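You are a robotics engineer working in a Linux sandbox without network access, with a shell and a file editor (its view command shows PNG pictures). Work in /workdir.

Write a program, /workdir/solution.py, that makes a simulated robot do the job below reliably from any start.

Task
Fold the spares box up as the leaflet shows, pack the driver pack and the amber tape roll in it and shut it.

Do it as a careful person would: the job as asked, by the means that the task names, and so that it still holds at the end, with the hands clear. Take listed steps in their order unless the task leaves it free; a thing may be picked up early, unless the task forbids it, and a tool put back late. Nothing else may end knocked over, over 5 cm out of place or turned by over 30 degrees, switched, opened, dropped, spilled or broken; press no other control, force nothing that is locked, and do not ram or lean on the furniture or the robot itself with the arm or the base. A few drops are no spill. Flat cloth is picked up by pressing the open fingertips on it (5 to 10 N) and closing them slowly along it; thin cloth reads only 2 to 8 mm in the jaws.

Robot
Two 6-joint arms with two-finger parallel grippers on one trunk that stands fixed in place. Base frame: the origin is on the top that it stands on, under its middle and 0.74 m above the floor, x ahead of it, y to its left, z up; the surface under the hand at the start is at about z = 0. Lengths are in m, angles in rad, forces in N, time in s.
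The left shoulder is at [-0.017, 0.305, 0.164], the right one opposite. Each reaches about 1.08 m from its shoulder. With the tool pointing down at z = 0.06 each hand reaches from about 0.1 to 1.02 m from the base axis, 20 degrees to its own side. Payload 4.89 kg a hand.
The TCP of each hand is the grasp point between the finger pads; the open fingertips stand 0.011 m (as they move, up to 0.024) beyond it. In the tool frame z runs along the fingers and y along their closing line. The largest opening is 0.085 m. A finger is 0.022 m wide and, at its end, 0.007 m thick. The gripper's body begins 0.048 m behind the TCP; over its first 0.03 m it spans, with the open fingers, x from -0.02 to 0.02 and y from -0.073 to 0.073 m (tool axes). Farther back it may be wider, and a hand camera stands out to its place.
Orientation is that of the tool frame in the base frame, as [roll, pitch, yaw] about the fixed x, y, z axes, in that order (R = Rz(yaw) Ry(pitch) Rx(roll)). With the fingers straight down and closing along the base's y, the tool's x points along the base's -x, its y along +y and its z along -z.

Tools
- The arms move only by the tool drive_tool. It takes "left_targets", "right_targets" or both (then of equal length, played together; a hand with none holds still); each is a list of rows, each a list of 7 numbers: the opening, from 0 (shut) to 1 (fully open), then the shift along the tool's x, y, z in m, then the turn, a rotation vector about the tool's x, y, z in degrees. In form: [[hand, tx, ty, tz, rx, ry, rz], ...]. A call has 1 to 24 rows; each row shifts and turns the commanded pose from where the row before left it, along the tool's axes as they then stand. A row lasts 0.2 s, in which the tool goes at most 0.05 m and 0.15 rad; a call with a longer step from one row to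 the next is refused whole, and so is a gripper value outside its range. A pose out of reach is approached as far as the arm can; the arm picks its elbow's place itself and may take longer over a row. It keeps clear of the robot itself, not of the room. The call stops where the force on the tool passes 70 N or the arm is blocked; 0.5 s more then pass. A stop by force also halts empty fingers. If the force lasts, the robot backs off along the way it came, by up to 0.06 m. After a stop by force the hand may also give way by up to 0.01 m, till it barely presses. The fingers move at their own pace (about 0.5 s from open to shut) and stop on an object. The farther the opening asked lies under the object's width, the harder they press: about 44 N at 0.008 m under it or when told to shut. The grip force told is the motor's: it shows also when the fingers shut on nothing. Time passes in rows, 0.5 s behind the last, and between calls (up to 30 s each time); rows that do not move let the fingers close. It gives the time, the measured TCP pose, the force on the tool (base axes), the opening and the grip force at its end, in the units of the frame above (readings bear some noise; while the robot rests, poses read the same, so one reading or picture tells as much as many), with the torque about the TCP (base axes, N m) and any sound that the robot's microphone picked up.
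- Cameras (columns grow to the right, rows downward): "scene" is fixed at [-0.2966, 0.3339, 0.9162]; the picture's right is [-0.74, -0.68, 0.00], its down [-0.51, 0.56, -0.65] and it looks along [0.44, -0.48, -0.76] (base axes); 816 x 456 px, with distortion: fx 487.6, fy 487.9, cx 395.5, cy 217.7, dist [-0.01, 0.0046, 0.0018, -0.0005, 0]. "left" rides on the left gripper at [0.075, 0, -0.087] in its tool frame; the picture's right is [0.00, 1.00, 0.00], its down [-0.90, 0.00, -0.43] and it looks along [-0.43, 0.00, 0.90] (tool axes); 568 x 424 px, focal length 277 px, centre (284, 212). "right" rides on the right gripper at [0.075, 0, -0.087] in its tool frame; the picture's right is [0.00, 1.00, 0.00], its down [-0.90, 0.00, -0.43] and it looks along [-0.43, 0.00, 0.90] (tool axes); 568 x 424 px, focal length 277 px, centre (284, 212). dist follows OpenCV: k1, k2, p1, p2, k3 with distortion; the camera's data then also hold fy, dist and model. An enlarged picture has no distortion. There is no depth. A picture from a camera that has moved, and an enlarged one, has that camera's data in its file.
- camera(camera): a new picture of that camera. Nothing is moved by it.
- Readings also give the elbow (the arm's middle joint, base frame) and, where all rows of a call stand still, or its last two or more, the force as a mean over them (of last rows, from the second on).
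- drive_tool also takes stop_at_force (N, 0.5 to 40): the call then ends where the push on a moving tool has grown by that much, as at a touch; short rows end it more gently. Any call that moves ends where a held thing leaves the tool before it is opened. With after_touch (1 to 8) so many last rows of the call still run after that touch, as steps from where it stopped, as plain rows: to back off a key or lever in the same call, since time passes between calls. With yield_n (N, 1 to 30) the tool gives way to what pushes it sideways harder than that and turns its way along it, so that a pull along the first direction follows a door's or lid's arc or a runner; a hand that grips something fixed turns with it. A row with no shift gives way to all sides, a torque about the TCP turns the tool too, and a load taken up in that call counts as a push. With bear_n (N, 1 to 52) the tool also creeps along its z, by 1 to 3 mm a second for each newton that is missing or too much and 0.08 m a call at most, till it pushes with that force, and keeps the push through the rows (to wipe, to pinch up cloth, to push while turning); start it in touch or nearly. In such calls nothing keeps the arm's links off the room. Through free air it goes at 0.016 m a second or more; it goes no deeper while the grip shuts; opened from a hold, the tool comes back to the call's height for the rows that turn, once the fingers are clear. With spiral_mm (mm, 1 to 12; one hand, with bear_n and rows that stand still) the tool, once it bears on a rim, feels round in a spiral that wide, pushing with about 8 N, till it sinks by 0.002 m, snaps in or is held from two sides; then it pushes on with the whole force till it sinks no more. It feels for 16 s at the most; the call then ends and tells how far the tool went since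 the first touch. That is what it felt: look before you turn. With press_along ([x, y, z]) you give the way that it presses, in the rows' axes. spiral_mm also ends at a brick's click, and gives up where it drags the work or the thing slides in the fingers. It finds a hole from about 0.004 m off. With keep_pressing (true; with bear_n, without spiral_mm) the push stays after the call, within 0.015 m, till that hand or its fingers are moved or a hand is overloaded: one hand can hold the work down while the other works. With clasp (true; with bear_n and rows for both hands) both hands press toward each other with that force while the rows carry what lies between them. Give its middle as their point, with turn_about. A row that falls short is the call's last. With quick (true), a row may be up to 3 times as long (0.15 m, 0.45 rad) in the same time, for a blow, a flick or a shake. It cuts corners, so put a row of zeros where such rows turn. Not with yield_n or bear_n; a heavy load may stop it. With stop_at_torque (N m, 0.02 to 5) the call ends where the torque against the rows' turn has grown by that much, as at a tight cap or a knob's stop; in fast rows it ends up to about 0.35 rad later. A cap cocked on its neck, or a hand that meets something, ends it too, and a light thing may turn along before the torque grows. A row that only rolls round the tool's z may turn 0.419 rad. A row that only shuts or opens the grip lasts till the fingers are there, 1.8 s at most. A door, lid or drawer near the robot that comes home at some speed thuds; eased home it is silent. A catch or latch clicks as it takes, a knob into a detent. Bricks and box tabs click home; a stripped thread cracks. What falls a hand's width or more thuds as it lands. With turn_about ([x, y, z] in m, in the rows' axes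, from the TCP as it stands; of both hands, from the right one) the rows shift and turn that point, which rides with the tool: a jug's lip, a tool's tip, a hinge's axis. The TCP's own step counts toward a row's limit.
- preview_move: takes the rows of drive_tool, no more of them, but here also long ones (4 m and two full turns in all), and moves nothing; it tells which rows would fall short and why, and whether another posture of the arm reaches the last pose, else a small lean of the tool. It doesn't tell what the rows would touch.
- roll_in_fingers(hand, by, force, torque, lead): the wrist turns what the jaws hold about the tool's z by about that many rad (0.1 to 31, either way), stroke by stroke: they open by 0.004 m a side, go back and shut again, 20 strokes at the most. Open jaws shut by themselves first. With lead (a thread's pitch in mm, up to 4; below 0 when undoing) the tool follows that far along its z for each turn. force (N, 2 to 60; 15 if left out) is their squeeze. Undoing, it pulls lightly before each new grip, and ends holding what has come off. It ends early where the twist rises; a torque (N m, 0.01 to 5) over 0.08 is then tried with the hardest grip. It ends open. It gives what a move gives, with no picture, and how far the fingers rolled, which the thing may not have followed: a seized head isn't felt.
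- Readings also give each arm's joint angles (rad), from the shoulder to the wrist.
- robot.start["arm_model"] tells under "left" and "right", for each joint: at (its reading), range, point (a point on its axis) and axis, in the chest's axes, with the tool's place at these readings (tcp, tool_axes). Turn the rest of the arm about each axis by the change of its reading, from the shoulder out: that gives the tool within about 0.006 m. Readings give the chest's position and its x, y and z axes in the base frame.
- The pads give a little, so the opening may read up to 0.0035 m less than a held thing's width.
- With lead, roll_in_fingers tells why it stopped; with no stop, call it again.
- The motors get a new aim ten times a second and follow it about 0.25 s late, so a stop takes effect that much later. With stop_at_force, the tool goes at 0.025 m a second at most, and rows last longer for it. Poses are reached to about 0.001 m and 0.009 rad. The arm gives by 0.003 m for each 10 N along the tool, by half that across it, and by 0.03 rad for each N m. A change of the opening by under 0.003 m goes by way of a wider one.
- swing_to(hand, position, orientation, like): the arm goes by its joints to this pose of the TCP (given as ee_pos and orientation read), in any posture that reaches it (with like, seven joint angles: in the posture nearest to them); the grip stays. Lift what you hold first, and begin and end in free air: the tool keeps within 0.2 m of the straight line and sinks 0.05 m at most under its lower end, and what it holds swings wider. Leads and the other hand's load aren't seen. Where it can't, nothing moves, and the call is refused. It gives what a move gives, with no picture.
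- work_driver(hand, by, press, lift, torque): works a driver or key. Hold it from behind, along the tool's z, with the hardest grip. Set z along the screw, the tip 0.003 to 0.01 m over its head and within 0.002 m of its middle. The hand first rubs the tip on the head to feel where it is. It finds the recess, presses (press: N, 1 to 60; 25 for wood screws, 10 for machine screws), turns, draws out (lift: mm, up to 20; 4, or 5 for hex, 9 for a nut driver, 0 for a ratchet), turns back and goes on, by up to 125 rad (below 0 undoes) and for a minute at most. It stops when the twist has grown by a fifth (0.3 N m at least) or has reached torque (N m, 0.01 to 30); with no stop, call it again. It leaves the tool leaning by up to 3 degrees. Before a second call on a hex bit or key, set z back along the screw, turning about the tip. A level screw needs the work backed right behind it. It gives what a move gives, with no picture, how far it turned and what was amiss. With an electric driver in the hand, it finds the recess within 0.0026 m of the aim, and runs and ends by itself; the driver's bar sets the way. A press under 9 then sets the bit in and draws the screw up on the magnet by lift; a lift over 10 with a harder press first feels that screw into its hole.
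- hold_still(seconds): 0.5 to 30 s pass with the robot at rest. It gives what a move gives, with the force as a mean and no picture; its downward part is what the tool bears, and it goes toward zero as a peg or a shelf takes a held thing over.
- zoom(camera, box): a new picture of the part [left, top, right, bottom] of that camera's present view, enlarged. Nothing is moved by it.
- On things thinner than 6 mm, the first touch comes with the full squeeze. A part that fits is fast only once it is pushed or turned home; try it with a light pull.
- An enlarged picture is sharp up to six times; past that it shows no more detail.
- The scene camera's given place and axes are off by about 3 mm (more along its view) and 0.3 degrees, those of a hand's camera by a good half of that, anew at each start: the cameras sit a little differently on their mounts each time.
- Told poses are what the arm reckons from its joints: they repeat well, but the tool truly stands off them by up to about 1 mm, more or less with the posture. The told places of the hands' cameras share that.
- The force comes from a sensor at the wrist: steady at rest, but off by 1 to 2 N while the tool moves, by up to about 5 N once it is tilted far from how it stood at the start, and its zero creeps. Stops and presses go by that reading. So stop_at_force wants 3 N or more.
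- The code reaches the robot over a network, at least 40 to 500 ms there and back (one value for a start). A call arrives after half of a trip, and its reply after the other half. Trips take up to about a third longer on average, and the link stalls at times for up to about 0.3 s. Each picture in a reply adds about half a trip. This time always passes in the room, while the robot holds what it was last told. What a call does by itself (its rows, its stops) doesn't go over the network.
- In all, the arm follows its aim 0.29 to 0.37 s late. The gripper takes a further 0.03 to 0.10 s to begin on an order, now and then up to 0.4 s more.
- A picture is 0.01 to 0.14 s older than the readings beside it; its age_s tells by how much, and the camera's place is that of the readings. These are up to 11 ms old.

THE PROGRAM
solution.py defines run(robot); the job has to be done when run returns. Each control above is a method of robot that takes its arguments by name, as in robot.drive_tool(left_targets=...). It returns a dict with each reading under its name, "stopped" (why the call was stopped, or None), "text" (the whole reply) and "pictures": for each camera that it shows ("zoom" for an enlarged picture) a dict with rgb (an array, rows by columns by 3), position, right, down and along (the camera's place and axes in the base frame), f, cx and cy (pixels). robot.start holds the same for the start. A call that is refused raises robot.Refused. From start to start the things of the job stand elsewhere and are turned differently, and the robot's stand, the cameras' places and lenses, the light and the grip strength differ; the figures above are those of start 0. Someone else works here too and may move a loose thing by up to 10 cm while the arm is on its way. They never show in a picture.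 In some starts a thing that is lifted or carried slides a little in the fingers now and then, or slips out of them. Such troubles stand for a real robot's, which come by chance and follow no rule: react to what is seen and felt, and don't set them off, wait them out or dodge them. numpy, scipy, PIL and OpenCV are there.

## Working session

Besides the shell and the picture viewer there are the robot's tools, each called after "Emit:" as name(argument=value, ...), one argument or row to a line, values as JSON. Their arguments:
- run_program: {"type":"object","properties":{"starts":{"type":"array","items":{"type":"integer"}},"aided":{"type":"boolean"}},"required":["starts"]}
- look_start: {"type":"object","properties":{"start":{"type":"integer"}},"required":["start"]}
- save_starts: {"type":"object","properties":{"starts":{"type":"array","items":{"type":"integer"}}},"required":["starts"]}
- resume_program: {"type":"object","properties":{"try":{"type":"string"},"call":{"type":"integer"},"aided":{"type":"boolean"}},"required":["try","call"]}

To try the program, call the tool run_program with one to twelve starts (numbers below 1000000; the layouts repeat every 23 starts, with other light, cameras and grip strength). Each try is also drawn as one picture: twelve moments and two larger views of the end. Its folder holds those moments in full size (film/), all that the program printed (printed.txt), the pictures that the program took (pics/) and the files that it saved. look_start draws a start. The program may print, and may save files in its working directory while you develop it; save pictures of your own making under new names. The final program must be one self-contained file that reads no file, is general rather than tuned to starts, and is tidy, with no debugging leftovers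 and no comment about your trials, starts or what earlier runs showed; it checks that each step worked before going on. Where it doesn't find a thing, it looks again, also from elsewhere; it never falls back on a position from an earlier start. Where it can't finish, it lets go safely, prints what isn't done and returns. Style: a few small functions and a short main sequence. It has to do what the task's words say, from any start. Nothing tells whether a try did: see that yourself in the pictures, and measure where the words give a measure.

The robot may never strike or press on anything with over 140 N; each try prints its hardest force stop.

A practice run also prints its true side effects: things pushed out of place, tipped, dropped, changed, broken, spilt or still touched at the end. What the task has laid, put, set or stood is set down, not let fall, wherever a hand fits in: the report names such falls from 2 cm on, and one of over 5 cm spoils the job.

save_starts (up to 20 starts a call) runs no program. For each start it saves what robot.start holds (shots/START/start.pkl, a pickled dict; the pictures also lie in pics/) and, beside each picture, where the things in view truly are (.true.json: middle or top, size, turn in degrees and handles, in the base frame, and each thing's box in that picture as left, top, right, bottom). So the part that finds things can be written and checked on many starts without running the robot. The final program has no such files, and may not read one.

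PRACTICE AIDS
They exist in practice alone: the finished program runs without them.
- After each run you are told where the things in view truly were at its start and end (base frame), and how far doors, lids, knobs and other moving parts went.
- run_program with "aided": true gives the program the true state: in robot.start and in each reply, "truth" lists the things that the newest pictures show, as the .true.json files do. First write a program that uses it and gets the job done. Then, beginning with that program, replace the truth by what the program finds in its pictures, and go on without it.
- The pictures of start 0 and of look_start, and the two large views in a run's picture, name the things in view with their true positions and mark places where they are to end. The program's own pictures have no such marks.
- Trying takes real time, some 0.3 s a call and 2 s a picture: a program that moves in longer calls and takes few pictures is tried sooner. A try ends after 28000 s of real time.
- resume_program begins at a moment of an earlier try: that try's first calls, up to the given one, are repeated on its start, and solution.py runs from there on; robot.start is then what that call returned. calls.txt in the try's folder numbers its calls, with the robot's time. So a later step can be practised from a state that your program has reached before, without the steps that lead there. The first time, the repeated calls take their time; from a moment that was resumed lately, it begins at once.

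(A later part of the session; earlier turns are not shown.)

View /workdir/tmp/ov0.png

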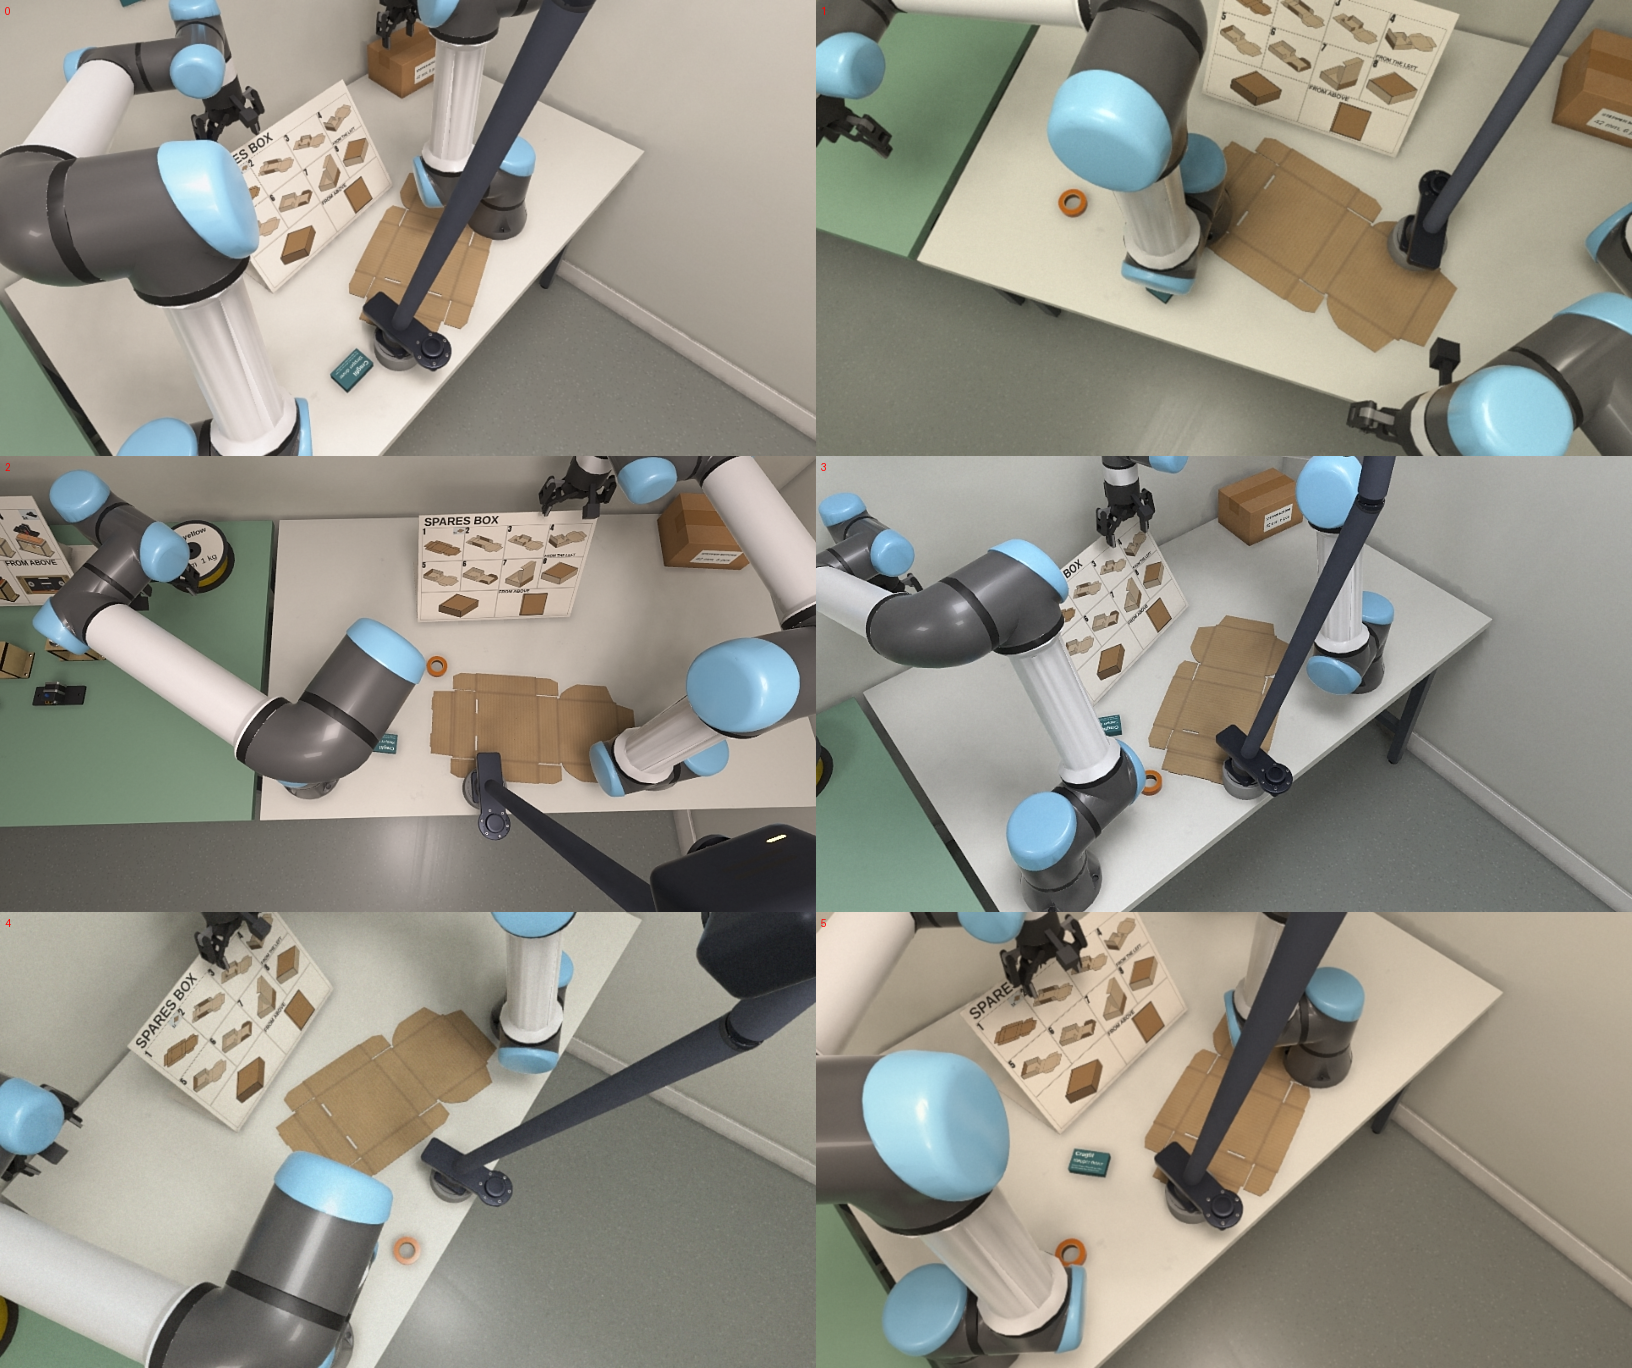

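View /workdir/tmp/ov1.png

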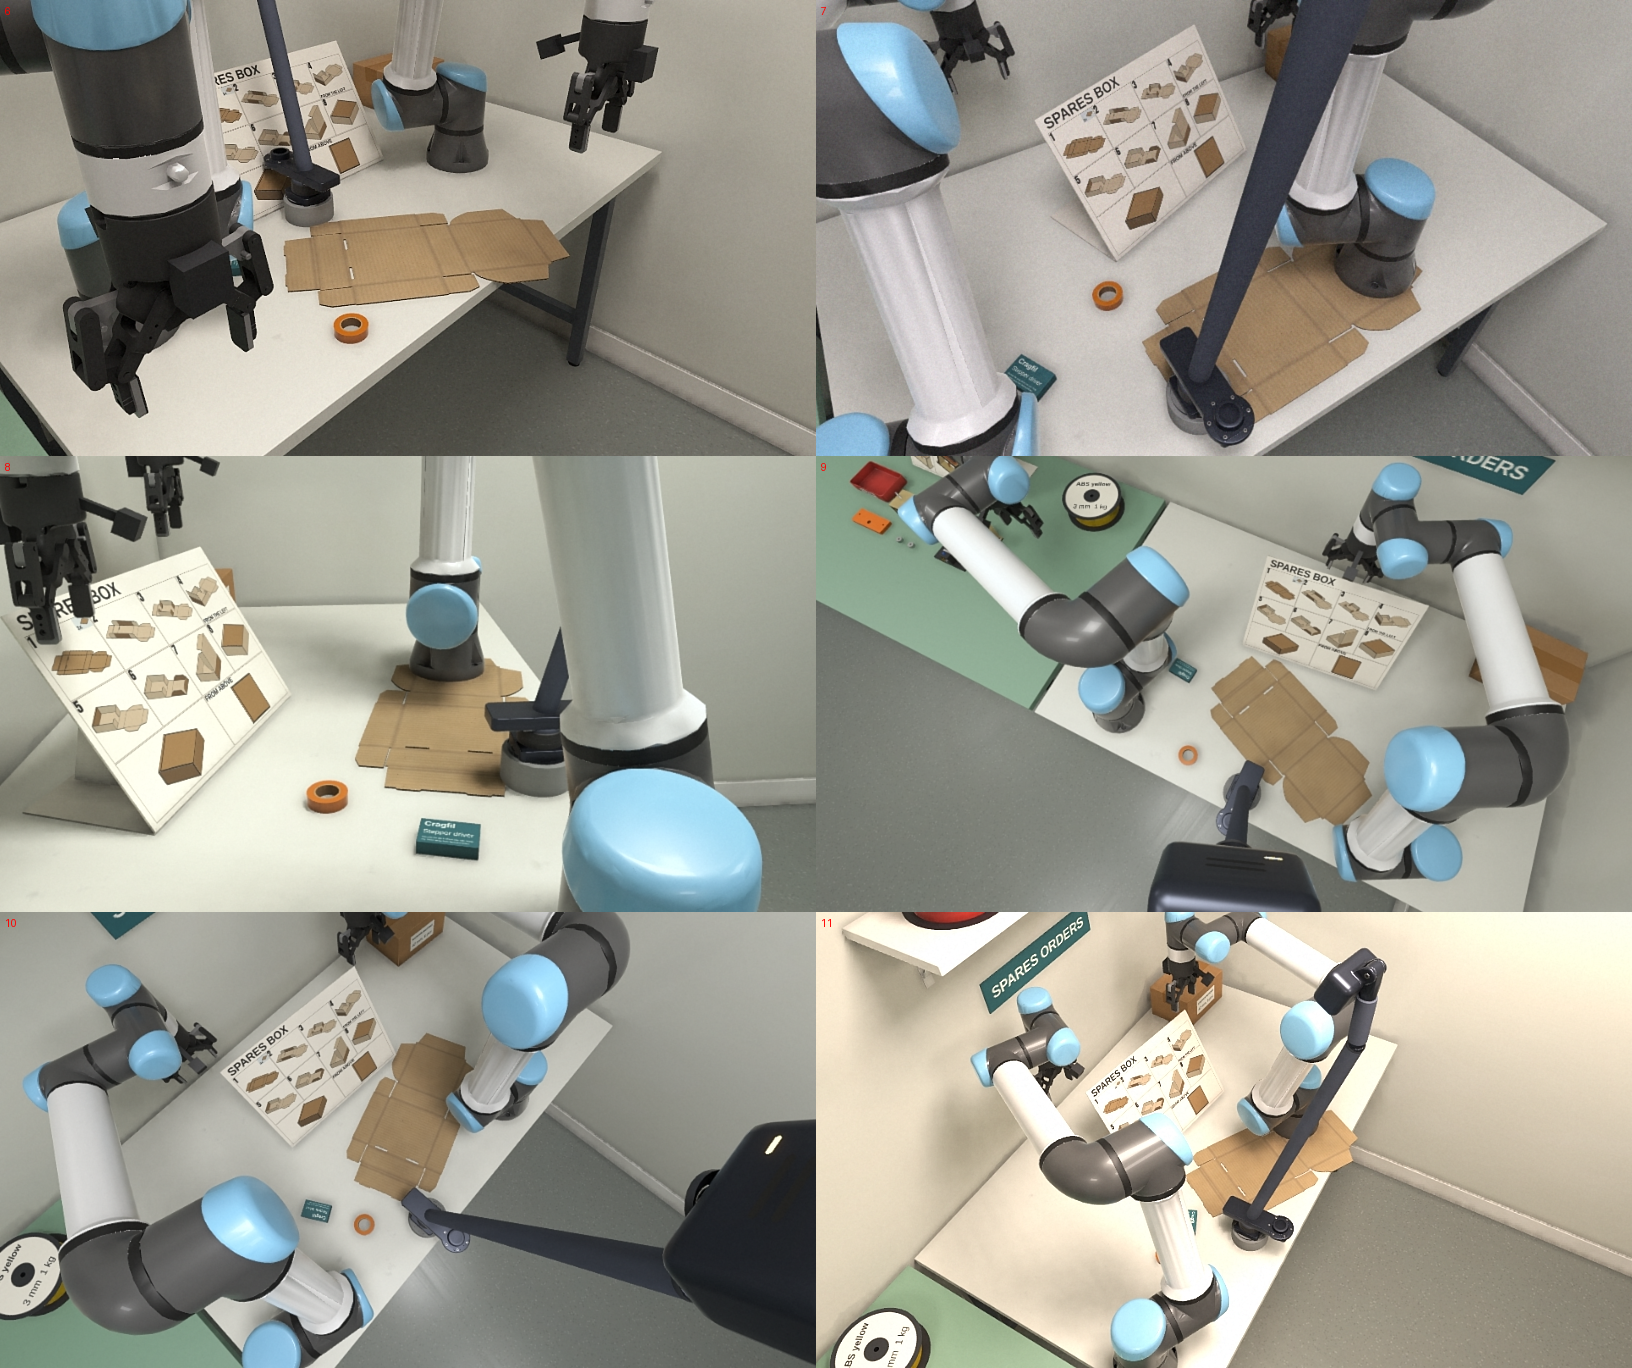

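View /workdir/tmp/ov2.png

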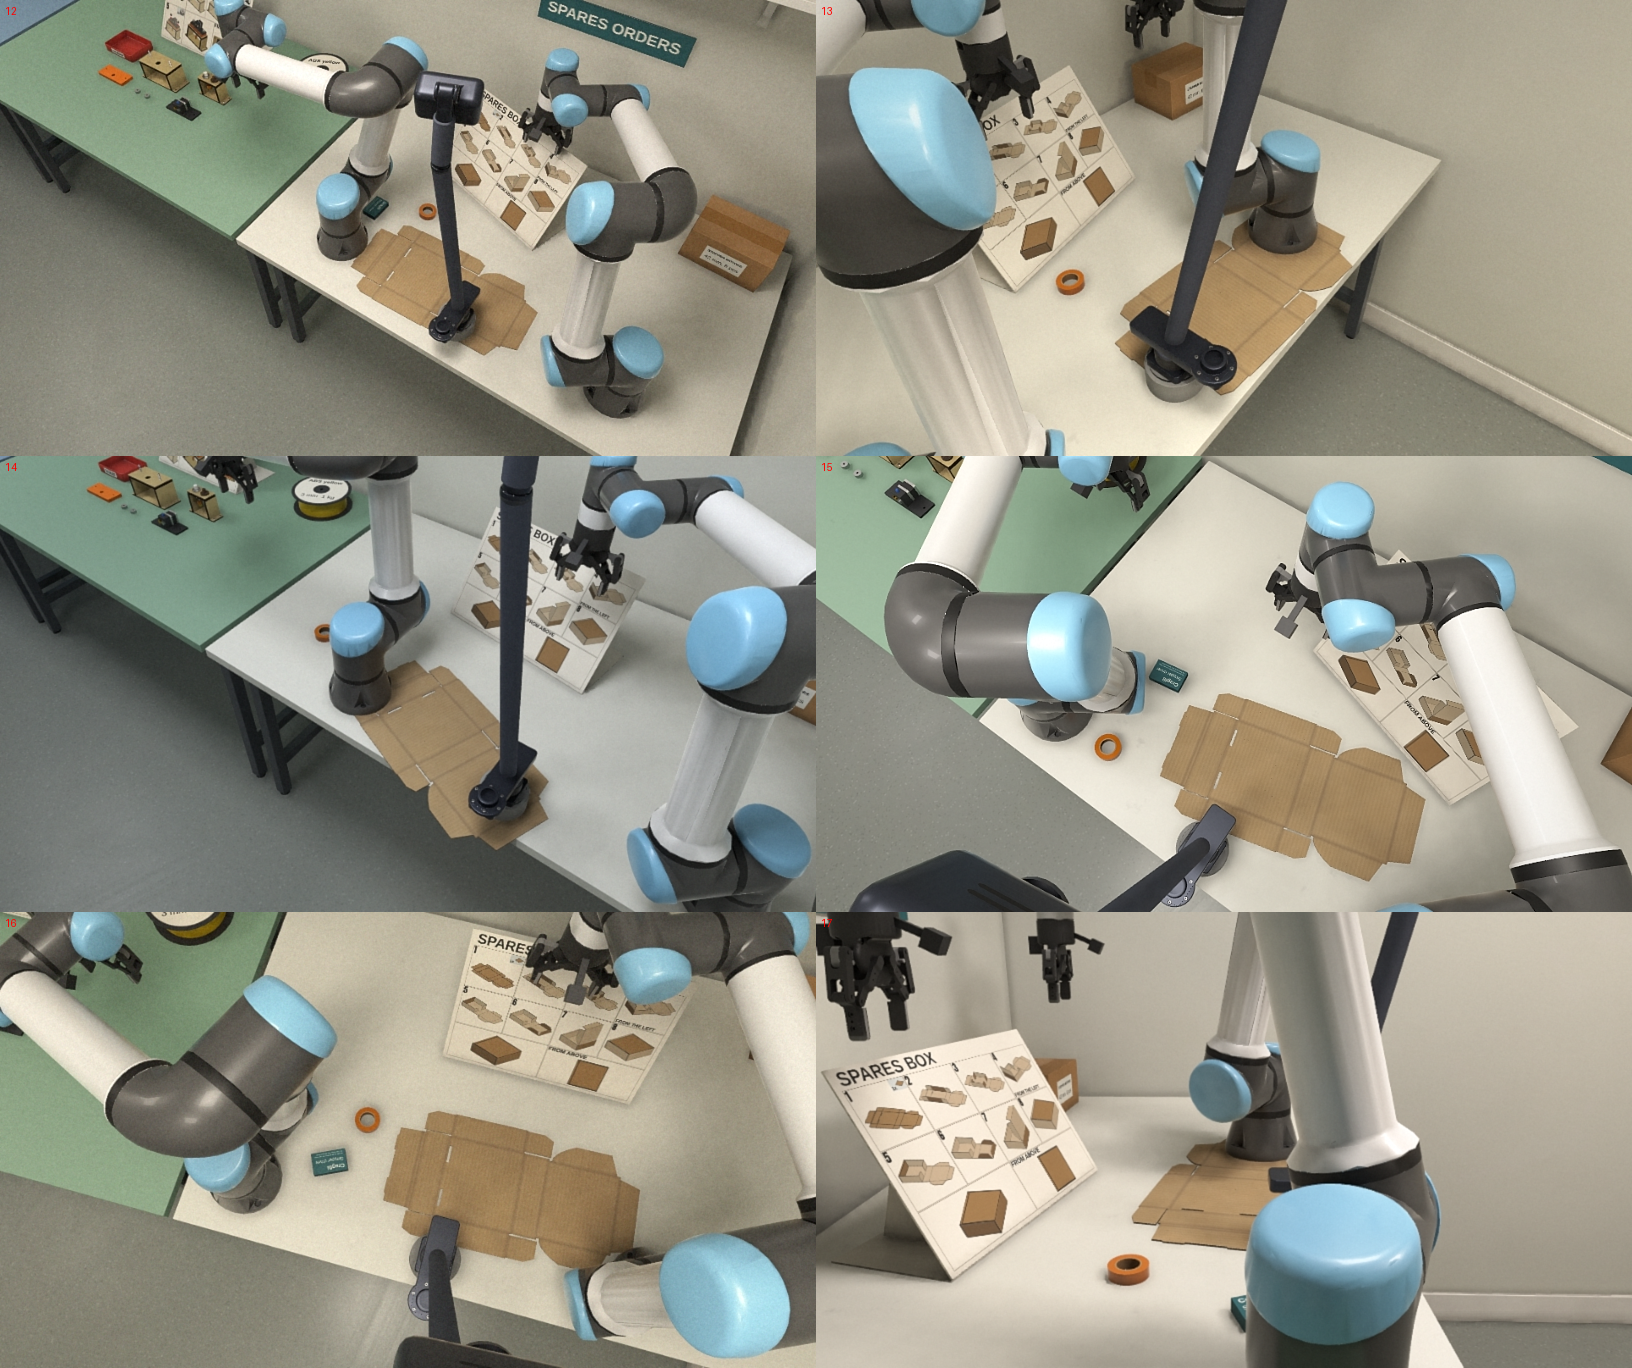

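View /workdir/tmp/ov3.png

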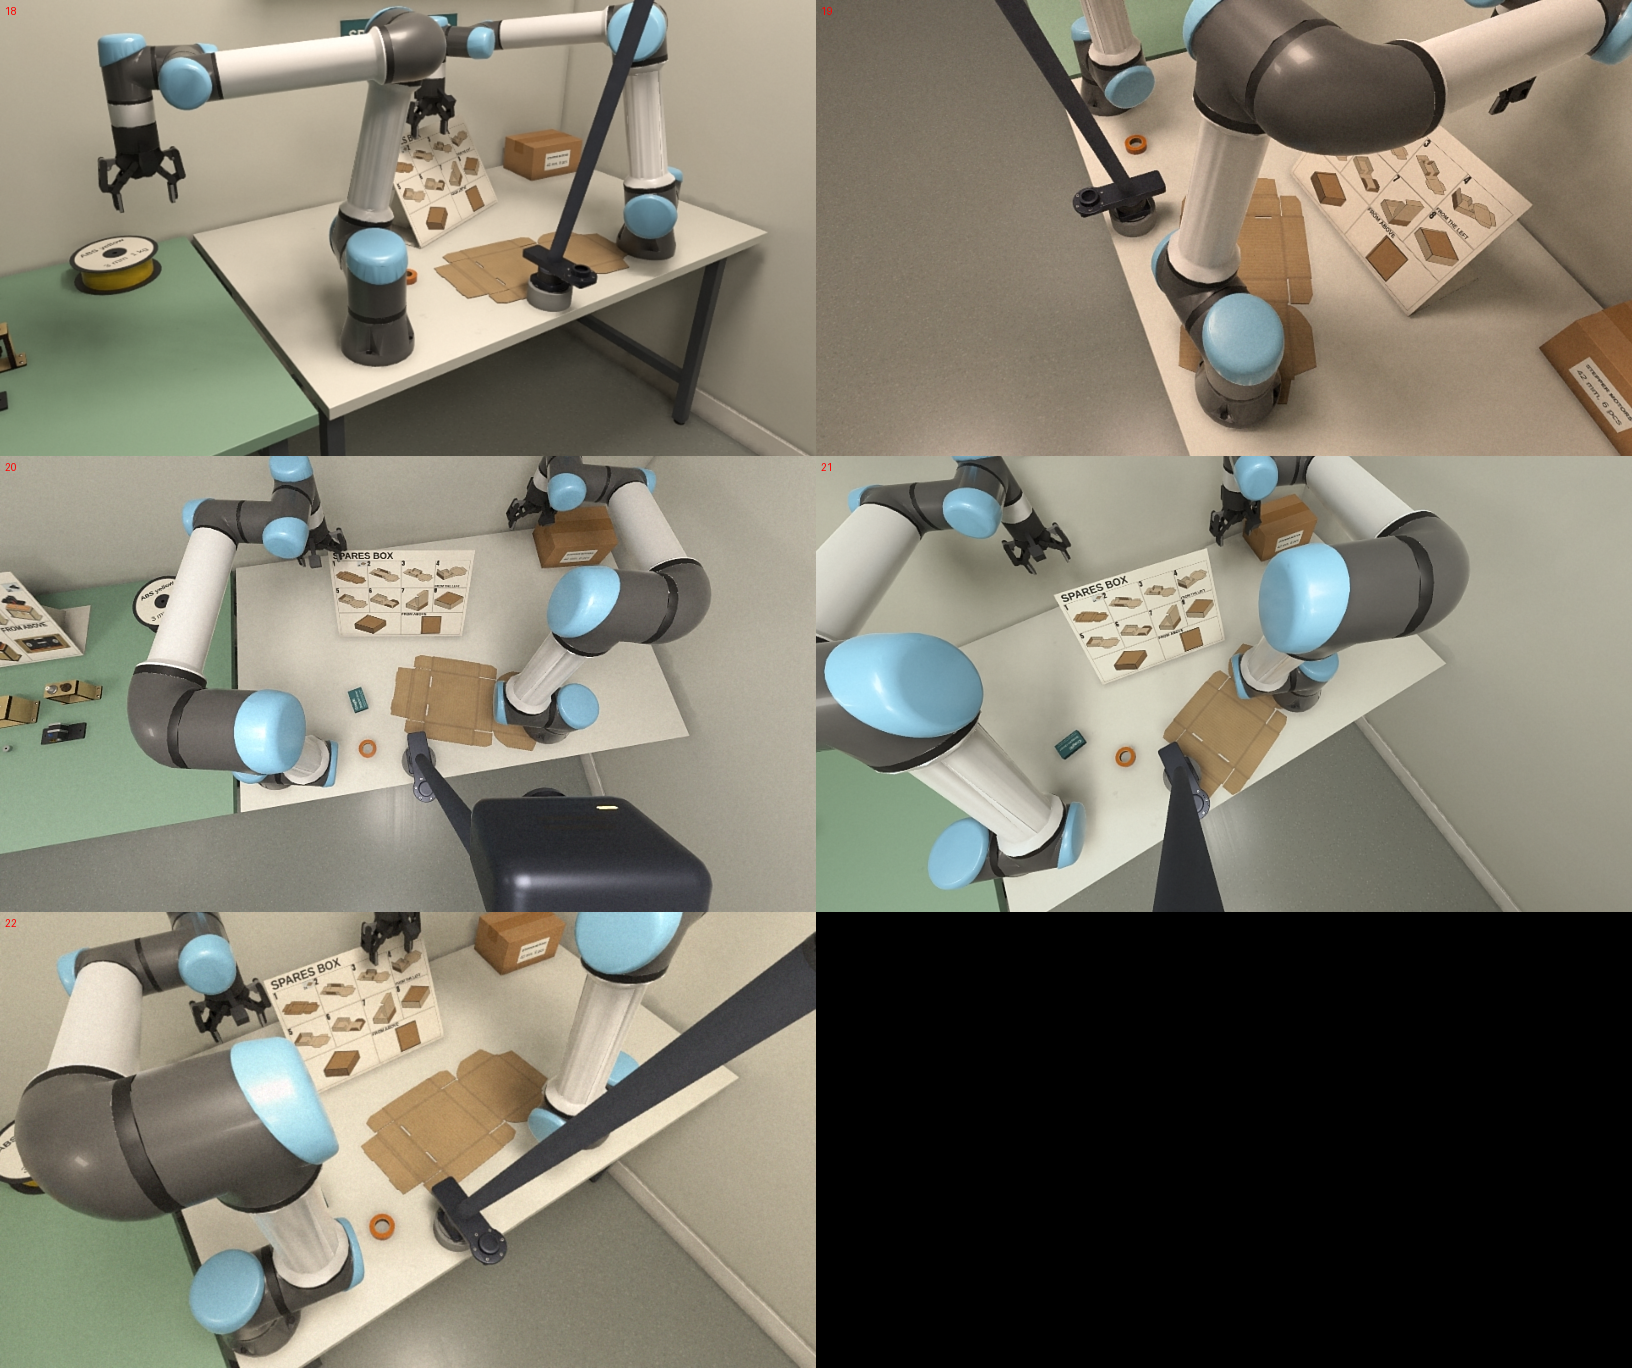

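```bash
cd /workdir; cat > solution.py <<'E'
import json
from PIL import Image
def run(robot):
    print(json.dumps(robot.start.get('truth')))
    print([a for a in dir(robot) if not a.startswith('_')])
    for i,b in enumerate([[410,50,610,170],[415,65,515,135],[500,65,600,135],[420,200,650,340]]):
        r=robot.zoom(camera='scene',box=b)
        Image.fromarray(r['pictures']['zoom']['rgb']).save(f'z{i}.png')
        print(r['text'], r.keys())
E
```

```text
(no output)
```

Emit:
run_program(
  starts=[2],
  aided=true,
)

```text
start 2: the program ran to its end; ended at 2 s after 4 calls; force stops 0; side effects: none; picture: runs/004_start2/film.png
truly, at the start (base frame, m): spares box middle [0.153, -0.072, 0.002], turned 175.0 degrees; driver pack middle [0.117, 0.243, 0.009], turned 83.0 degrees; spares box inside top [0.153, -0.074, 0.003], turned 175.0 degrees; amber tape roll middle [0.315, 0.096, 0.008], turned -173.0 degrees; box leaflet middle [0.545, -0.066, 0.133], turned -89.0 degrees; spares box left back ear middle [0.254, -0.189, 0.002], turned to 0.0 degrees (shut 90.0, open 0.0); spares box left side middle [0.264, -0.083, 0.002], turned to 0.0 degrees (shut 90.0, open 0.0)
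truly, at the end (base frame, m): spares box middle [0.153, -0.072, 0.002], turned 175.0 degrees; driver pack middle [0.117, 0.243, 0.009], turned 83.0 degrees; spares box inside top [0.153, -0.074, 0.003], turned 175.0 degrees; amber tape roll middle [0.315, 0.096, 0.008], turned -173.0 degrees; box leaflet middle [0.545, -0.066, 0.133], turned -89.0 degrees; spares box left back ear middle [0.254, -0.189, 0.002], turned to 0.0 degrees (shut 90.0, open 0.0); spares box left side middle [0.264, -0.083, 0.002], turned to 0.0 degrees (shut 90.0, open 0.0)
truly, parts that move: spares box left back ear turns from 90 (shut) to 0 (open) degrees: 0 at the start, 0 to 0 on the way, 0 at the end; spares box left side turns from 90 (shut) to 0 (open) degrees: 0 at the start, 0 to 0 on the way, 0 at the end
[{"name": "spares box", "centre": [0.153, -0.072, 0.002], "size": [0.173, 0.163, 0.003], "yaw": 175.0, "tilt": 0, "foot_top_z": [0.0, 0.003]}, {"name": "driver pack", "centre": [0.117, 0.243, 0.009], "size": [0.072, 0.046, 0.018], "yaw": 83.0, "tilt": 0, "foot_top_z": [0.0, 0.018]}, {"name": "spares box inside", "top": [0.153, -0.074, 0.003], "size": [0.146, 0.126], "yaw": 175.0}, {"name": "amber tape roll", "centre": [0.315, 0.096, 0.008], "size": [0.054, 0.054, 0.016], "yaw": -173.0, "tilt": 0, "foot_top_z": [0.0, 0.016]}, {"name": "box leaflet", "centre": [0.545, -0.066, 0.133], "size": [0.42, 0.193, 0.265], "yaw": -89.0, "tilt": 0, "foot_top_z": [0.0, 0.265]}, {"name": "spares box left back ear", "centre": [0.254, -0.189, 0.002], "handles": [[0.242, -0.21, 0.002]], "moves": "turns", "axis": [-1.0, 0.09, 0.0], "pivot": [0.258, -0.16, 0.002], "now": 0.0, "shut_open": [90.0, 0.0]}, {"name": "spares box left side", "centre": [0.264, -0.083, 0.002], "moves": "turns", "axis":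 [-0.09, -1.0, 0.0], "pivot": [0.239, -0.08, 0.002], "now": 0.0, "shut_open": [90.0, 0.0]}]
['Refused', 'start']
3.74 times; it has an f, cx and cy of its own dict_keys(['stopped', 'text', '3.74 times; it has an f, cx and cy of its own', 'truth', 'pictures'])
6.42 times; it has an f, cx and cy of its own dict_keys(['stopped', 'text', '6.42 times; it has an f, cx and cy of its own', 'truth', 'pictures'])
6.40 times; it has an f, cx and cy of its own dict_keys(['stopped', 'text', '6.40 times; it has an f, cx and cy of its own', 'truth', 'pictures'])
3.23 times; it has an f, cx and cy of its own dict_keys(['stopped', 'text', '3.23 times; it has an f, cx and cy of its own', 'truth', 'pictures'])
```

```bash
cd /workdir; ls -R runs/004_start2 | head -50; cat runs/004_start2/calls.txt; python3 -c "
from PIL import Image
im=Image.new('RGB',(1640,920))
for i in range(4):
    a=Image.open(f'runs/004_start2/z{i}.png'); print(a.size); im.paste(a,((i%2)*820,(i//2)*460))
im.save('tmp/a.png')"
python3 - <<'E'
import json,numpy as np
# all parts in the box frame
parts={}
for s in range(23):
    seen={}
    for c in ['scene','left','right']:
        for t in json.load(open(f'/workdir/shots/{s}/pics/000_{c}.true.json'))['things']:
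            seen[t['name']]=t
    b=seen['spares box']; a=np.radians(b['yaw']); c=np.array(b['centre']); R=np.array([[np.cos(a),-np.sin(a),0],[np.sin(a),np.cos(a),0],[0,0,1]])
    for n,t in seen.items():
        if 'pivot' in t and n.startswith('spares'):
            parts.setdefault(n,[]).append(np.r_[R.T@(t['centre']-c),R.T@(t['pivot']-c),R.T@np.array(t['axis']),R.T@(np.array(t.get('handles',[c])[0])-c),t['shut_open'],t['now']])
np.set_printoptions(precision=4,suppress=True,linewidth=200)
for n,v in sorted(parts.items()): print(n,len(v),np.mean(v,0))
E
```

```text
runs/004_start2:
calls.txt
film
film.png
pics
printed.txt
solution.py
z0.png
z1.png
z2.png
z3.png

runs/004_start2/film:
00_0s.png
01_0s.png
02_0s.png
03_0s.png
04_0s.png
05_0s.png
06_2s.png
07_2s.png
08_2s.png
09_2s.png
10_2s.png
11_2s.png

runs/004_start2/pics:
000_left.json
000_left.png
000_right.json
000_right.png
000_scene.json
000_scene.png
001_zoom.json
001_zoom.png
002_zoom.json
002_zoom.png
003_zoom.json
003_zoom.png
004_zoom.json
004_zoom.png
1 0.1 s zoom
2 0.7 s zoom
3 1.2 s zoom
4 1.7 s zoom
(816, 453)
(816, 453)
(816, 453)
(816, 453)
spares box back wall 7 [-0.0003  0.1074  0.     -0.      0.0819  0.      1.0008  0.0012  0.      0.      0.      0.     90.      0.      0.    ]
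spares box front wall 5 [-0.0003 -0.1072  0.     -0.0001 -0.0815  0.     -0.9998 -0.0003  0.      0.      0.      0.     90.      0.      0.    ]
spares box inner wall 5 [-0.0003 -0.1646  0.     -0.0001 -0.1393  0.     -0.9985 -0.0011  0.     -0.     -0.1815  0.     90.      0.      0.    ]
spares box left back ear 14 [-0.1121  0.1069  0.     -0.1129  0.0782  0.      1.0001  0.0008  0.     -0.1019  0.1286  0.     90.      0.      0.    ]
spares box left front ear 12 [-0.112  -0.1074  0.     -0.1128 -0.078   0.     -0.9999 -0.0005  0.     -0.1017 -0.1301  0.     90.      0.      0.    ]
spares box left lid wing 13 [-0.1021  0.2126  0.     -0.0824  0.2091  0.     -0.002   1.      0.     -0.1175  0.2244  0.     90.      0.      0.    ]
spares box left side 16 [-0.1121  0.0002  0.     -0.0864  0.0001  0.      0.0006  1.0003  0.      0.      0.      0.     90.      0.      0.    ]
spares box lid 7 [-0.0001  0.2093  0.     -0.0001  0.1326  0.      1.0008  0.0008  0.      0.      0.      0.     90.      0.      0.    ]
spares box lid flap 4 [-0.0006  0.3068  0.     -0.0008  0.2858  0.      1.      0.001   0.     -0.0008  0.3207  0.     90.      0.      0.    ]
spares box right back ear 2 [ 0.1113  0.107   0.      0.1123  0.0785  0.      0.9981  0.0053  0.      0.1073  0.129   0.     90.      0.      0.    ]
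spares box right front ear 1 [ 0.1126 -0.1064  0.      0.1126 -0.0775  0.     -0.9992  0.0018  0.      0.1078 -0.1299  0.     90.      0.      0.    ]
spares box right lid wing 2 [ 0.1009  0.2127  0.      0.0812  0.2098  0.      0.0053 -0.9981  0.      0.1159  0.2244  0.     90.      0.      0.    ]
spares box right side 2 [ 0.112   0.0004  0.      0.0862  0.0002  0.      0.0002 -0.9996  0.      0.      0.      0.     90.      0.      0.    ]
spares box wall top 6 [-0.0002 -0.1361  0.     -0.     -0.1325  0.     -0.9995 -0.0016  0.      0.      0.      0.     90.      0.      0.    ]
```

View /workdir/tmp/a.png

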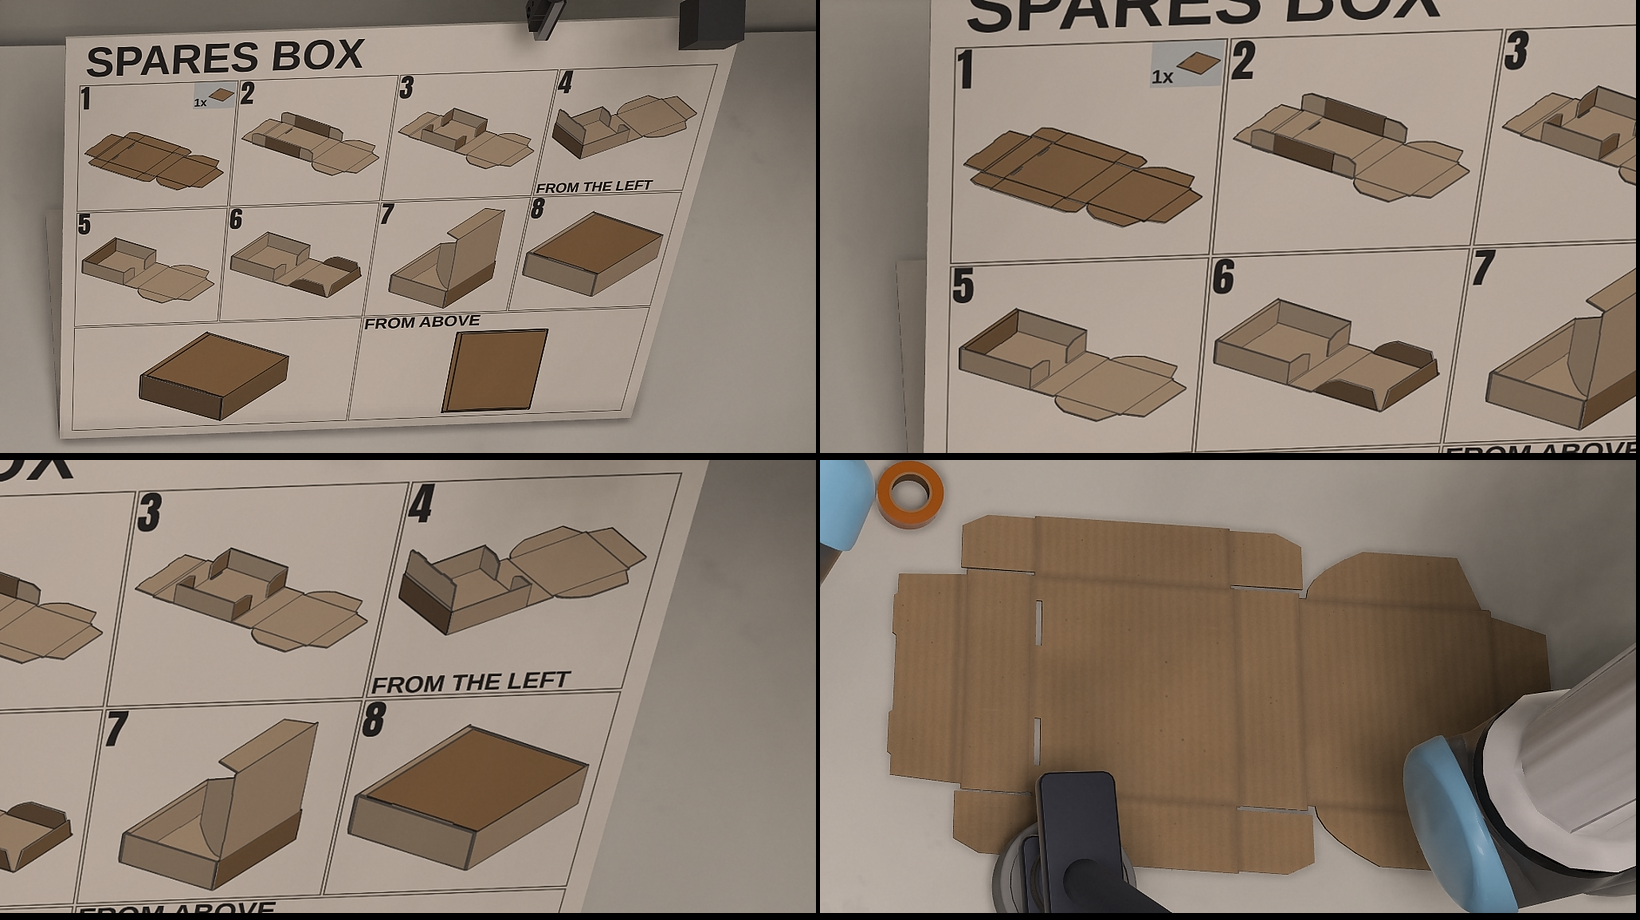

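```bash
cd /workdir; python3 - <<'E'
import json,numpy as np
for s in range(23):
    for c in ['scene','left','right']:
        th=json.load(open(f'/workdir/shots/{s}/pics/000_{c}.true.json'))['things']
        p=[(t['name'][11:],t['centre'][:2]) for t in th if 'pivot' in t]
        if p or c=='scene': print(s,c,len(th),' '.join(f'{n}({a[0]:.2f},{a[1]:.2f})' for n,a in p))
E
python3 -c "import mujoco" ; pip list 2>/dev/null; which gcc g++ cc
```

```text
0 scene 8 left side(0.21,-0.15) left front ear(0.17,-0.05) left lid wing(0.28,-0.35) left back ear(0.25,-0.25)
0 left 8 left side(0.21,-0.15) left front ear(0.17,-0.05) left lid wing(0.28,-0.35) left back ear(0.25,-0.25)
0 right 8 left side(0.21,-0.15) left front ear(0.17,-0.05) left lid wing(0.28,-0.35) left back ear(0.25,-0.25)
1 scene 7 right lid wing(0.18,-0.07) right back ear(0.16,-0.17) lid flap(0.11,0.05)
1 left 7 right lid wing(0.18,-0.07) right back ear(0.16,-0.17) lid flap(0.11,0.05)
1 right 7 right lid wing(0.18,-0.07) right back ear(0.16,-0.17) lid flap(0.11,0.05)
2 scene 7 left back ear(0.25,-0.19) left side(0.26,-0.08)
2 left 7 left back ear(0.25,-0.19) left side(0.26,-0.08)
2 right 7 left back ear(0.25,-0.19) left side(0.26,-0.08)
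3 scene 11 left lid wing(0.38,-0.20) left back ear(0.33,-0.10) lid(0.30,-0.25) left side(0.27,-0.02) lid flap(0.35,-0.33) back wall(0.24,-0.17)
3 left 11 left lid wing(0.38,-0.20) left back ear(0.33,-0.10) lid(0.30,-0.25) left side(0.27,-0.02) lid flap(0.35,-0.33) back wall(0.24,-0.17)
3 right 11 left lid wing(0.38,-0.20) left back ear(0.33,-0.10) lid(0.30,-0.25) left side(0.27,-0.02) lid flap(0.35,-0.33) back wall(0.24,-0.17)
4 scene 12 left front ear(0.39,0.02) left side(0.35,-0.08) left back ear(0.32,-0.18) front wall(0.28,0.06) wall top(0.29,0.09) inner wall(0.30,0.11) left lid wing(0.27,-0.28) back wall(0.21,-0.14)
4 left 12 left front ear(0.39,0.02) left side(0.35,-0.08) left back ear(0.32,-0.18) front wall(0.28,0.06) wall top(0.29,0.09) inner wall(0.30,0.11) left lid wing(0.27,-0.28) back wall(0.21,-0.14)
4 right 12 left front ear(0.39,0.02) left side(0.35,-0.08) left back ear(0.32,-0.18) front wall(0.28,0.06) wall top(0.29,0.09) inner wall(0.30,0.11) left lid wing(0.27,-0.28) back wall(0.21,-0.14)
5 scene 13 left side(0.19,-0.14) left front ear(0.15,-0.04) left back ear(0.23,-0.23) left lid wing(0.26,-0.34) lid(0.16,-0.37) front wall(0.04,-0.08) wall top(0.03,-0.05) back wall(0.13,-0.28)
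5 left 13 left side(0.19,-0.14) left front ear(0.15,-0.04) left back ear(0.23,-0.23) left lid wing(0.26,-0.34) lid(0.16,-0.37) front wall(0.04,-0.08) wall top(0.03,-0.05) back wall(0.13,-0.28)
5 right 13 left side(0.19,-0.14) left front ear(0.15,-0.04) left back ear(0.23,-0.23) left lid wing(0.26,-0.34) lid(0.16,-0.37) front wall(0.04,-0.08) wall top(0.03,-0.05) back wall(0.13,-0.28)
6 scene 10 right lid wing(0.43,0.11) right back ear(0.38,0.02) lid(0.35,0.17) lid flap(0.41,0.25) right side(0.31,-0.07) back wall(0.29,0.09)
6 left 10 right lid wing(0.43,0.11) right back ear(0.38,0.02) lid(0.35,0.17) lid flap(0.41,0.25) right side(0.31,-0.07) back wall(0.29,0.09)
6 right 10 right lid wing(0.43,0.11) right back ear(0.38,0.02) lid(0.35,0.17) lid flap(0.41,0.25) right side(0.31,-0.07) back wall(0.29,0.09)
7 scene 7 left lid wing(0.17,-0.37)
7 left 7 left lid wing(0.17,-0.37)
7 right 7 left lid wing(0.17,-0.37)
8 scene 7 left front ear(0.23,-0.08)
8 left 7 left front ear(0.23,-0.08)
8 right 7 left front ear(0.23,-0.08)
9 scene 12 left front ear(0.37,0.05) left side(0.33,-0.05) wall top(0.28,0.12) front wall(0.27,0.10) inner wall(0.30,0.15) left back ear(0.28,-0.14)
9 left 12 left front ear(0.37,0.05) left side(0.33,-0.05) wall top(0.28,0.12) front wall(0.27,0.10) inner wall(0.30,0.15) left back ear(0.28,-0.14)
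9 right 12 left front ear(0.37,0.05) left side(0.33,-0.05) wall top(0.28,0.12) front wall(0.27,0.10) inner wall(0.30,0.15) left back ear(0.28,-0.14)
10 scene 12 left lid wing(0.37,-0.32) lid flap(0.30,-0.44) left back ear(0.34,-0.21) lid(0.27,-0.35) back wall(0.24,-0.25) left side(0.31,-0.11)
10 left 12 left lid wing(0.37,-0.32) lid flap(0.30,-0.44) left back ear(0.34,-0.21) lid(0.27,-0.35) back wall(0.24,-0.25) left side(0.31,-0.11)
10 right 12 left lid wing(0.37,-0.32) lid flap(0.30,-0.44) left back ear(0.34,-0.21) lid(0.27,-0.35) back wall(0.24,-0.25) left side(0.31,-0.11)
11 scene 6 left side(0.18,-0.26)
11 left 6 left side(0.18,-0.26)
11 right 6 left side(0.18,-0.26)
12 scene 8 left back ear(0.20,0.05) left lid wing(0.19,-0.05) left side(0.19,0.16)
12 left 8 left back ear(0.20,0.05) left lid wing(0.19,-0.05) left side(0.19,0.16)
12 right 8 left back ear(0.20,0.05) left lid wing(0.19,-0.05) left side(0.19,0.16)
13 scene 8 left front ear(0.15,-0.07) left side(0.14,-0.17)
13 left 8 left front ear(0.15,-0.07) left side(0.14,-0.17)
13 right 8 left front ear(0.15,-0.07) left side(0.14,-0.17)
14 scene 9 left side(0.18,0.19) left back ear(0.14,0.09) left front ear(0.22,0.29) left lid wing(0.09,-0.00)
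14 left 9 left side(0.18,0.19) left back ear(0.14,0.09) left front ear(0.22,0.29) left lid wing(0.09,-0.00)
14 right 9 left side(0.18,0.19) left back ear(0.14,0.09) left front ear(0.22,0.29) left lid wing(0.09,-0.00)
15 scene 16 left side(0.30,0.02) left front ear(0.27,0.12) left back ear(0.33,-0.09) front wall(0.17,0.10) wall top(0.16,0.12) back wall(0.22,-0.11) inner wall(0.15,0.15) left lid wing(0.34,-0.19) lid(0.24,-0.21) right side(0.08,-0.04) right front ear(0.06,0.07)
15 left 16 left side(0.30,0.02) left front ear(0.27,0.12) left back ear(0.33,-0.09) front wall(0.17,0.10) wall top(0.16,0.12) back wall(0.22,-0.11) inner wall(0.15,0.15) left lid wing(0.34,-0.19) lid(0.24,-0.21) right side(0.08,-0.04) right front ear(0.06,0.07)
15 right 16 left side(0.30,0.02) left front ear(0.27,0.12) left back ear(0.33,-0.09) front wall(0.17,0.10) wall top(0.16,0.12) back wall(0.22,-0.11) inner wall(0.15,0.15) left lid wing(0.34,-0.19) lid(0.24,-0.21) right side(0.08,-0.04) right front ear(0.06,0.07)
16 scene 10 left side(0.29,-0.05) left back ear(0.29,-0.16) left front ear(0.28,0.06) left lid wing(0.28,-0.27)
16 left 10 left side(0.29,-0.05) left back ear(0.29,-0.16) left front ear(0.28,0.06) left lid wing(0.28,-0.27)
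16 right 10 left side(0.29,-0.05) left back ear(0.29,-0.16) left front ear(0.28,0.06) left lid wing(0.28,-0.27)
17 scene 7 left lid wing(0.19,-0.40)
17 left 7 left lid wing(0.19,-0.40)
17 right 7 left lid wing(0.19,-0.40)
18 scene 12 left front ear(0.28,0.05) left side(0.27,-0.06) left back ear(0.26,-0.16) front wall(0.17,0.06) wall top(0.18,0.09) inner wall(0.18,0.12)
18 left 12 left front ear(0.28,0.05) left side(0.27,-0.06) left back ear(0.26,-0.16) front wall(0.17,0.06) wall top(0.18,0.09) inner wall(0.18,0.12)
18 right 12 left front ear(0.28,0.05) left side(0.27,-0.06) left back ear(0.26,-0.16) front wall(0.17,0.06) wall top(0.18,0.09) inner wall(0.18,0.12)
19 scene 7 left front ear(0.34,-0.10) left side(0.30,-0.20)
19 left 7 left front ear(0.34,-0.10) left side(0.30,-0.20)
19 right 7 left front ear(0.34,-0.10) left side(0.30,-0.20)
20 scene 6 
21 scene 9 left lid wing(0.24,-0.33) left back ear(0.21,-0.23) lid(0.14,-0.36)
21 left 9 left lid wing(0.24,-0.33) left back ear(0.21,-0.23) lid(0.14,-0.36)
21 right 9 left lid wing(0.24,-0.33) left back ear(0.21,-0.23) lid(0.14,-0.36)
22 scene 12 left back ear(0.36,-0.21) left side(0.34,-0.11) left lid wing(0.36,-0.32) left front ear(0.33,-0.00) back wall(0.24,-0.23) lid(0.26,-0.33) inner wall(0.21,0.04) wall top(0.21,0.01)
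22 left 12 left back ear(0.36,-0.21) left side(0.34,-0.11) left lid wing(0.36,-0.32) left front ear(0.33,-0.00) back wall(0.24,-0.23) lid(0.26,-0.33) inner wall(0.21,0.04) wall top(0.21,0.01)
22 right 12 left back ear(0.36,-0.21) left side(0.34,-0.11) left lid wing(0.36,-0.32) left front ear(0.33,-0.00) back wall(0.24,-0.23) lid(0.26,-0.33) inner wall(0.21,0.04) wall top(0.21,0.01)which: no gcc in (/usr/local/sbin:/usr/local/bin:/usr/sbin:/usr/bin:/sbin:/bin)
which: no g++ in (/usr/local/sbin:/usr/local/bin:/usr/sbin:/usr/bin:/sbin:/bin)
which: no cc in (/usr/local/sbin:/usr/local/bin:/usr/sbin:/usr/bin:/sbin:/bin)
```

View /workdir/runs/004_start2/film.png

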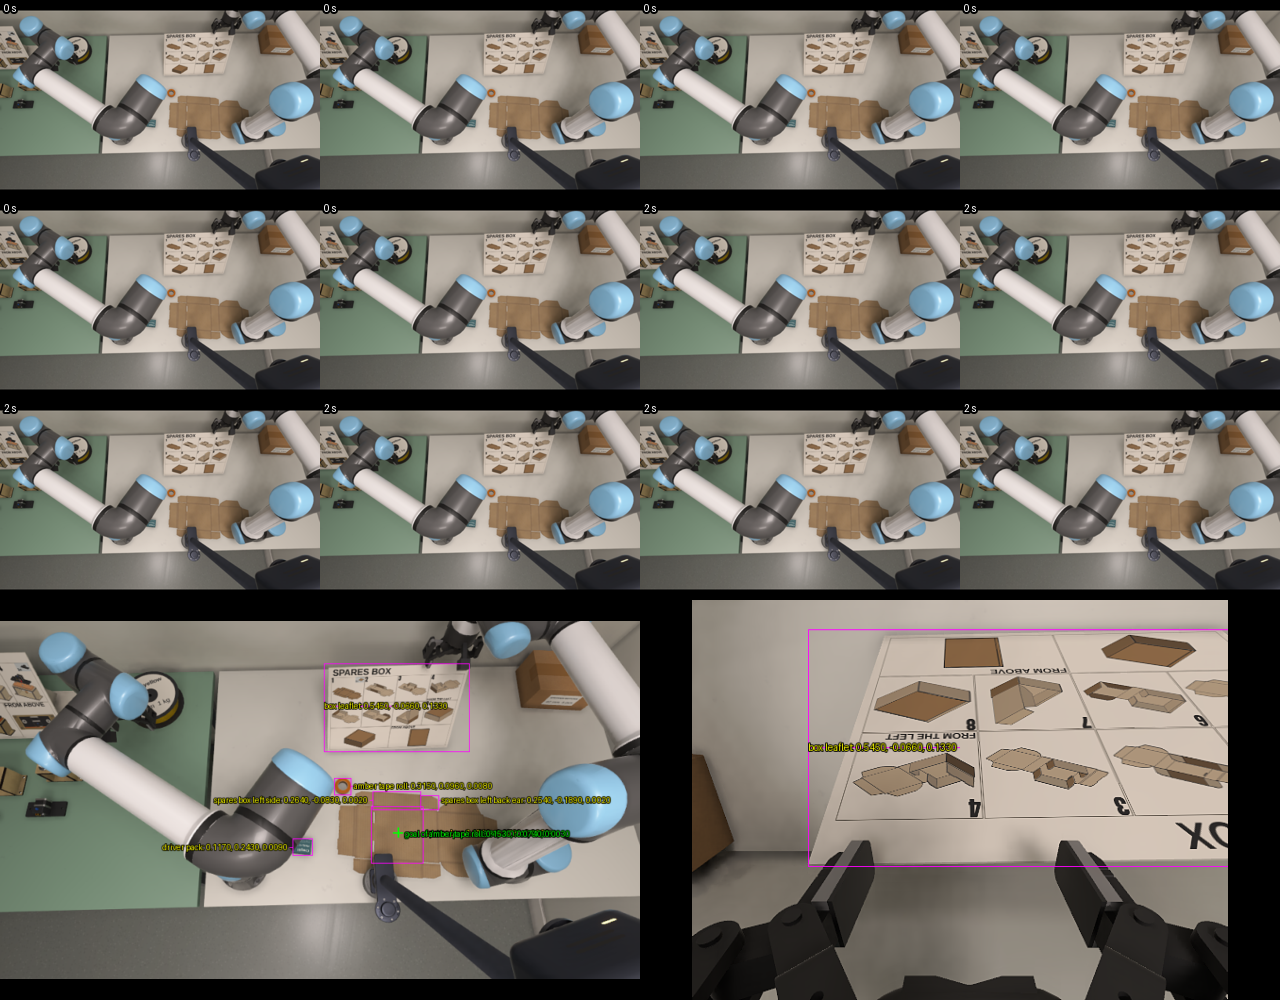

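```bash
cd /workdir; python3 -V; for m in numpy scipy cv2 PIL mujoco matplotlib numba; do python3 -c "import $m; print('$m', $m.__version__)" 2>&1 | tail -1; done
```

```text
Python 3.13.15
numpy 2.3.5
scipy 1.16.1
cv2 4.12.0
PIL 12.3.0
mujoco 3.10.0
ModuleNotFoundError: No module named 'matplotlib'
ModuleNotFoundError: No module named 'numba'
```

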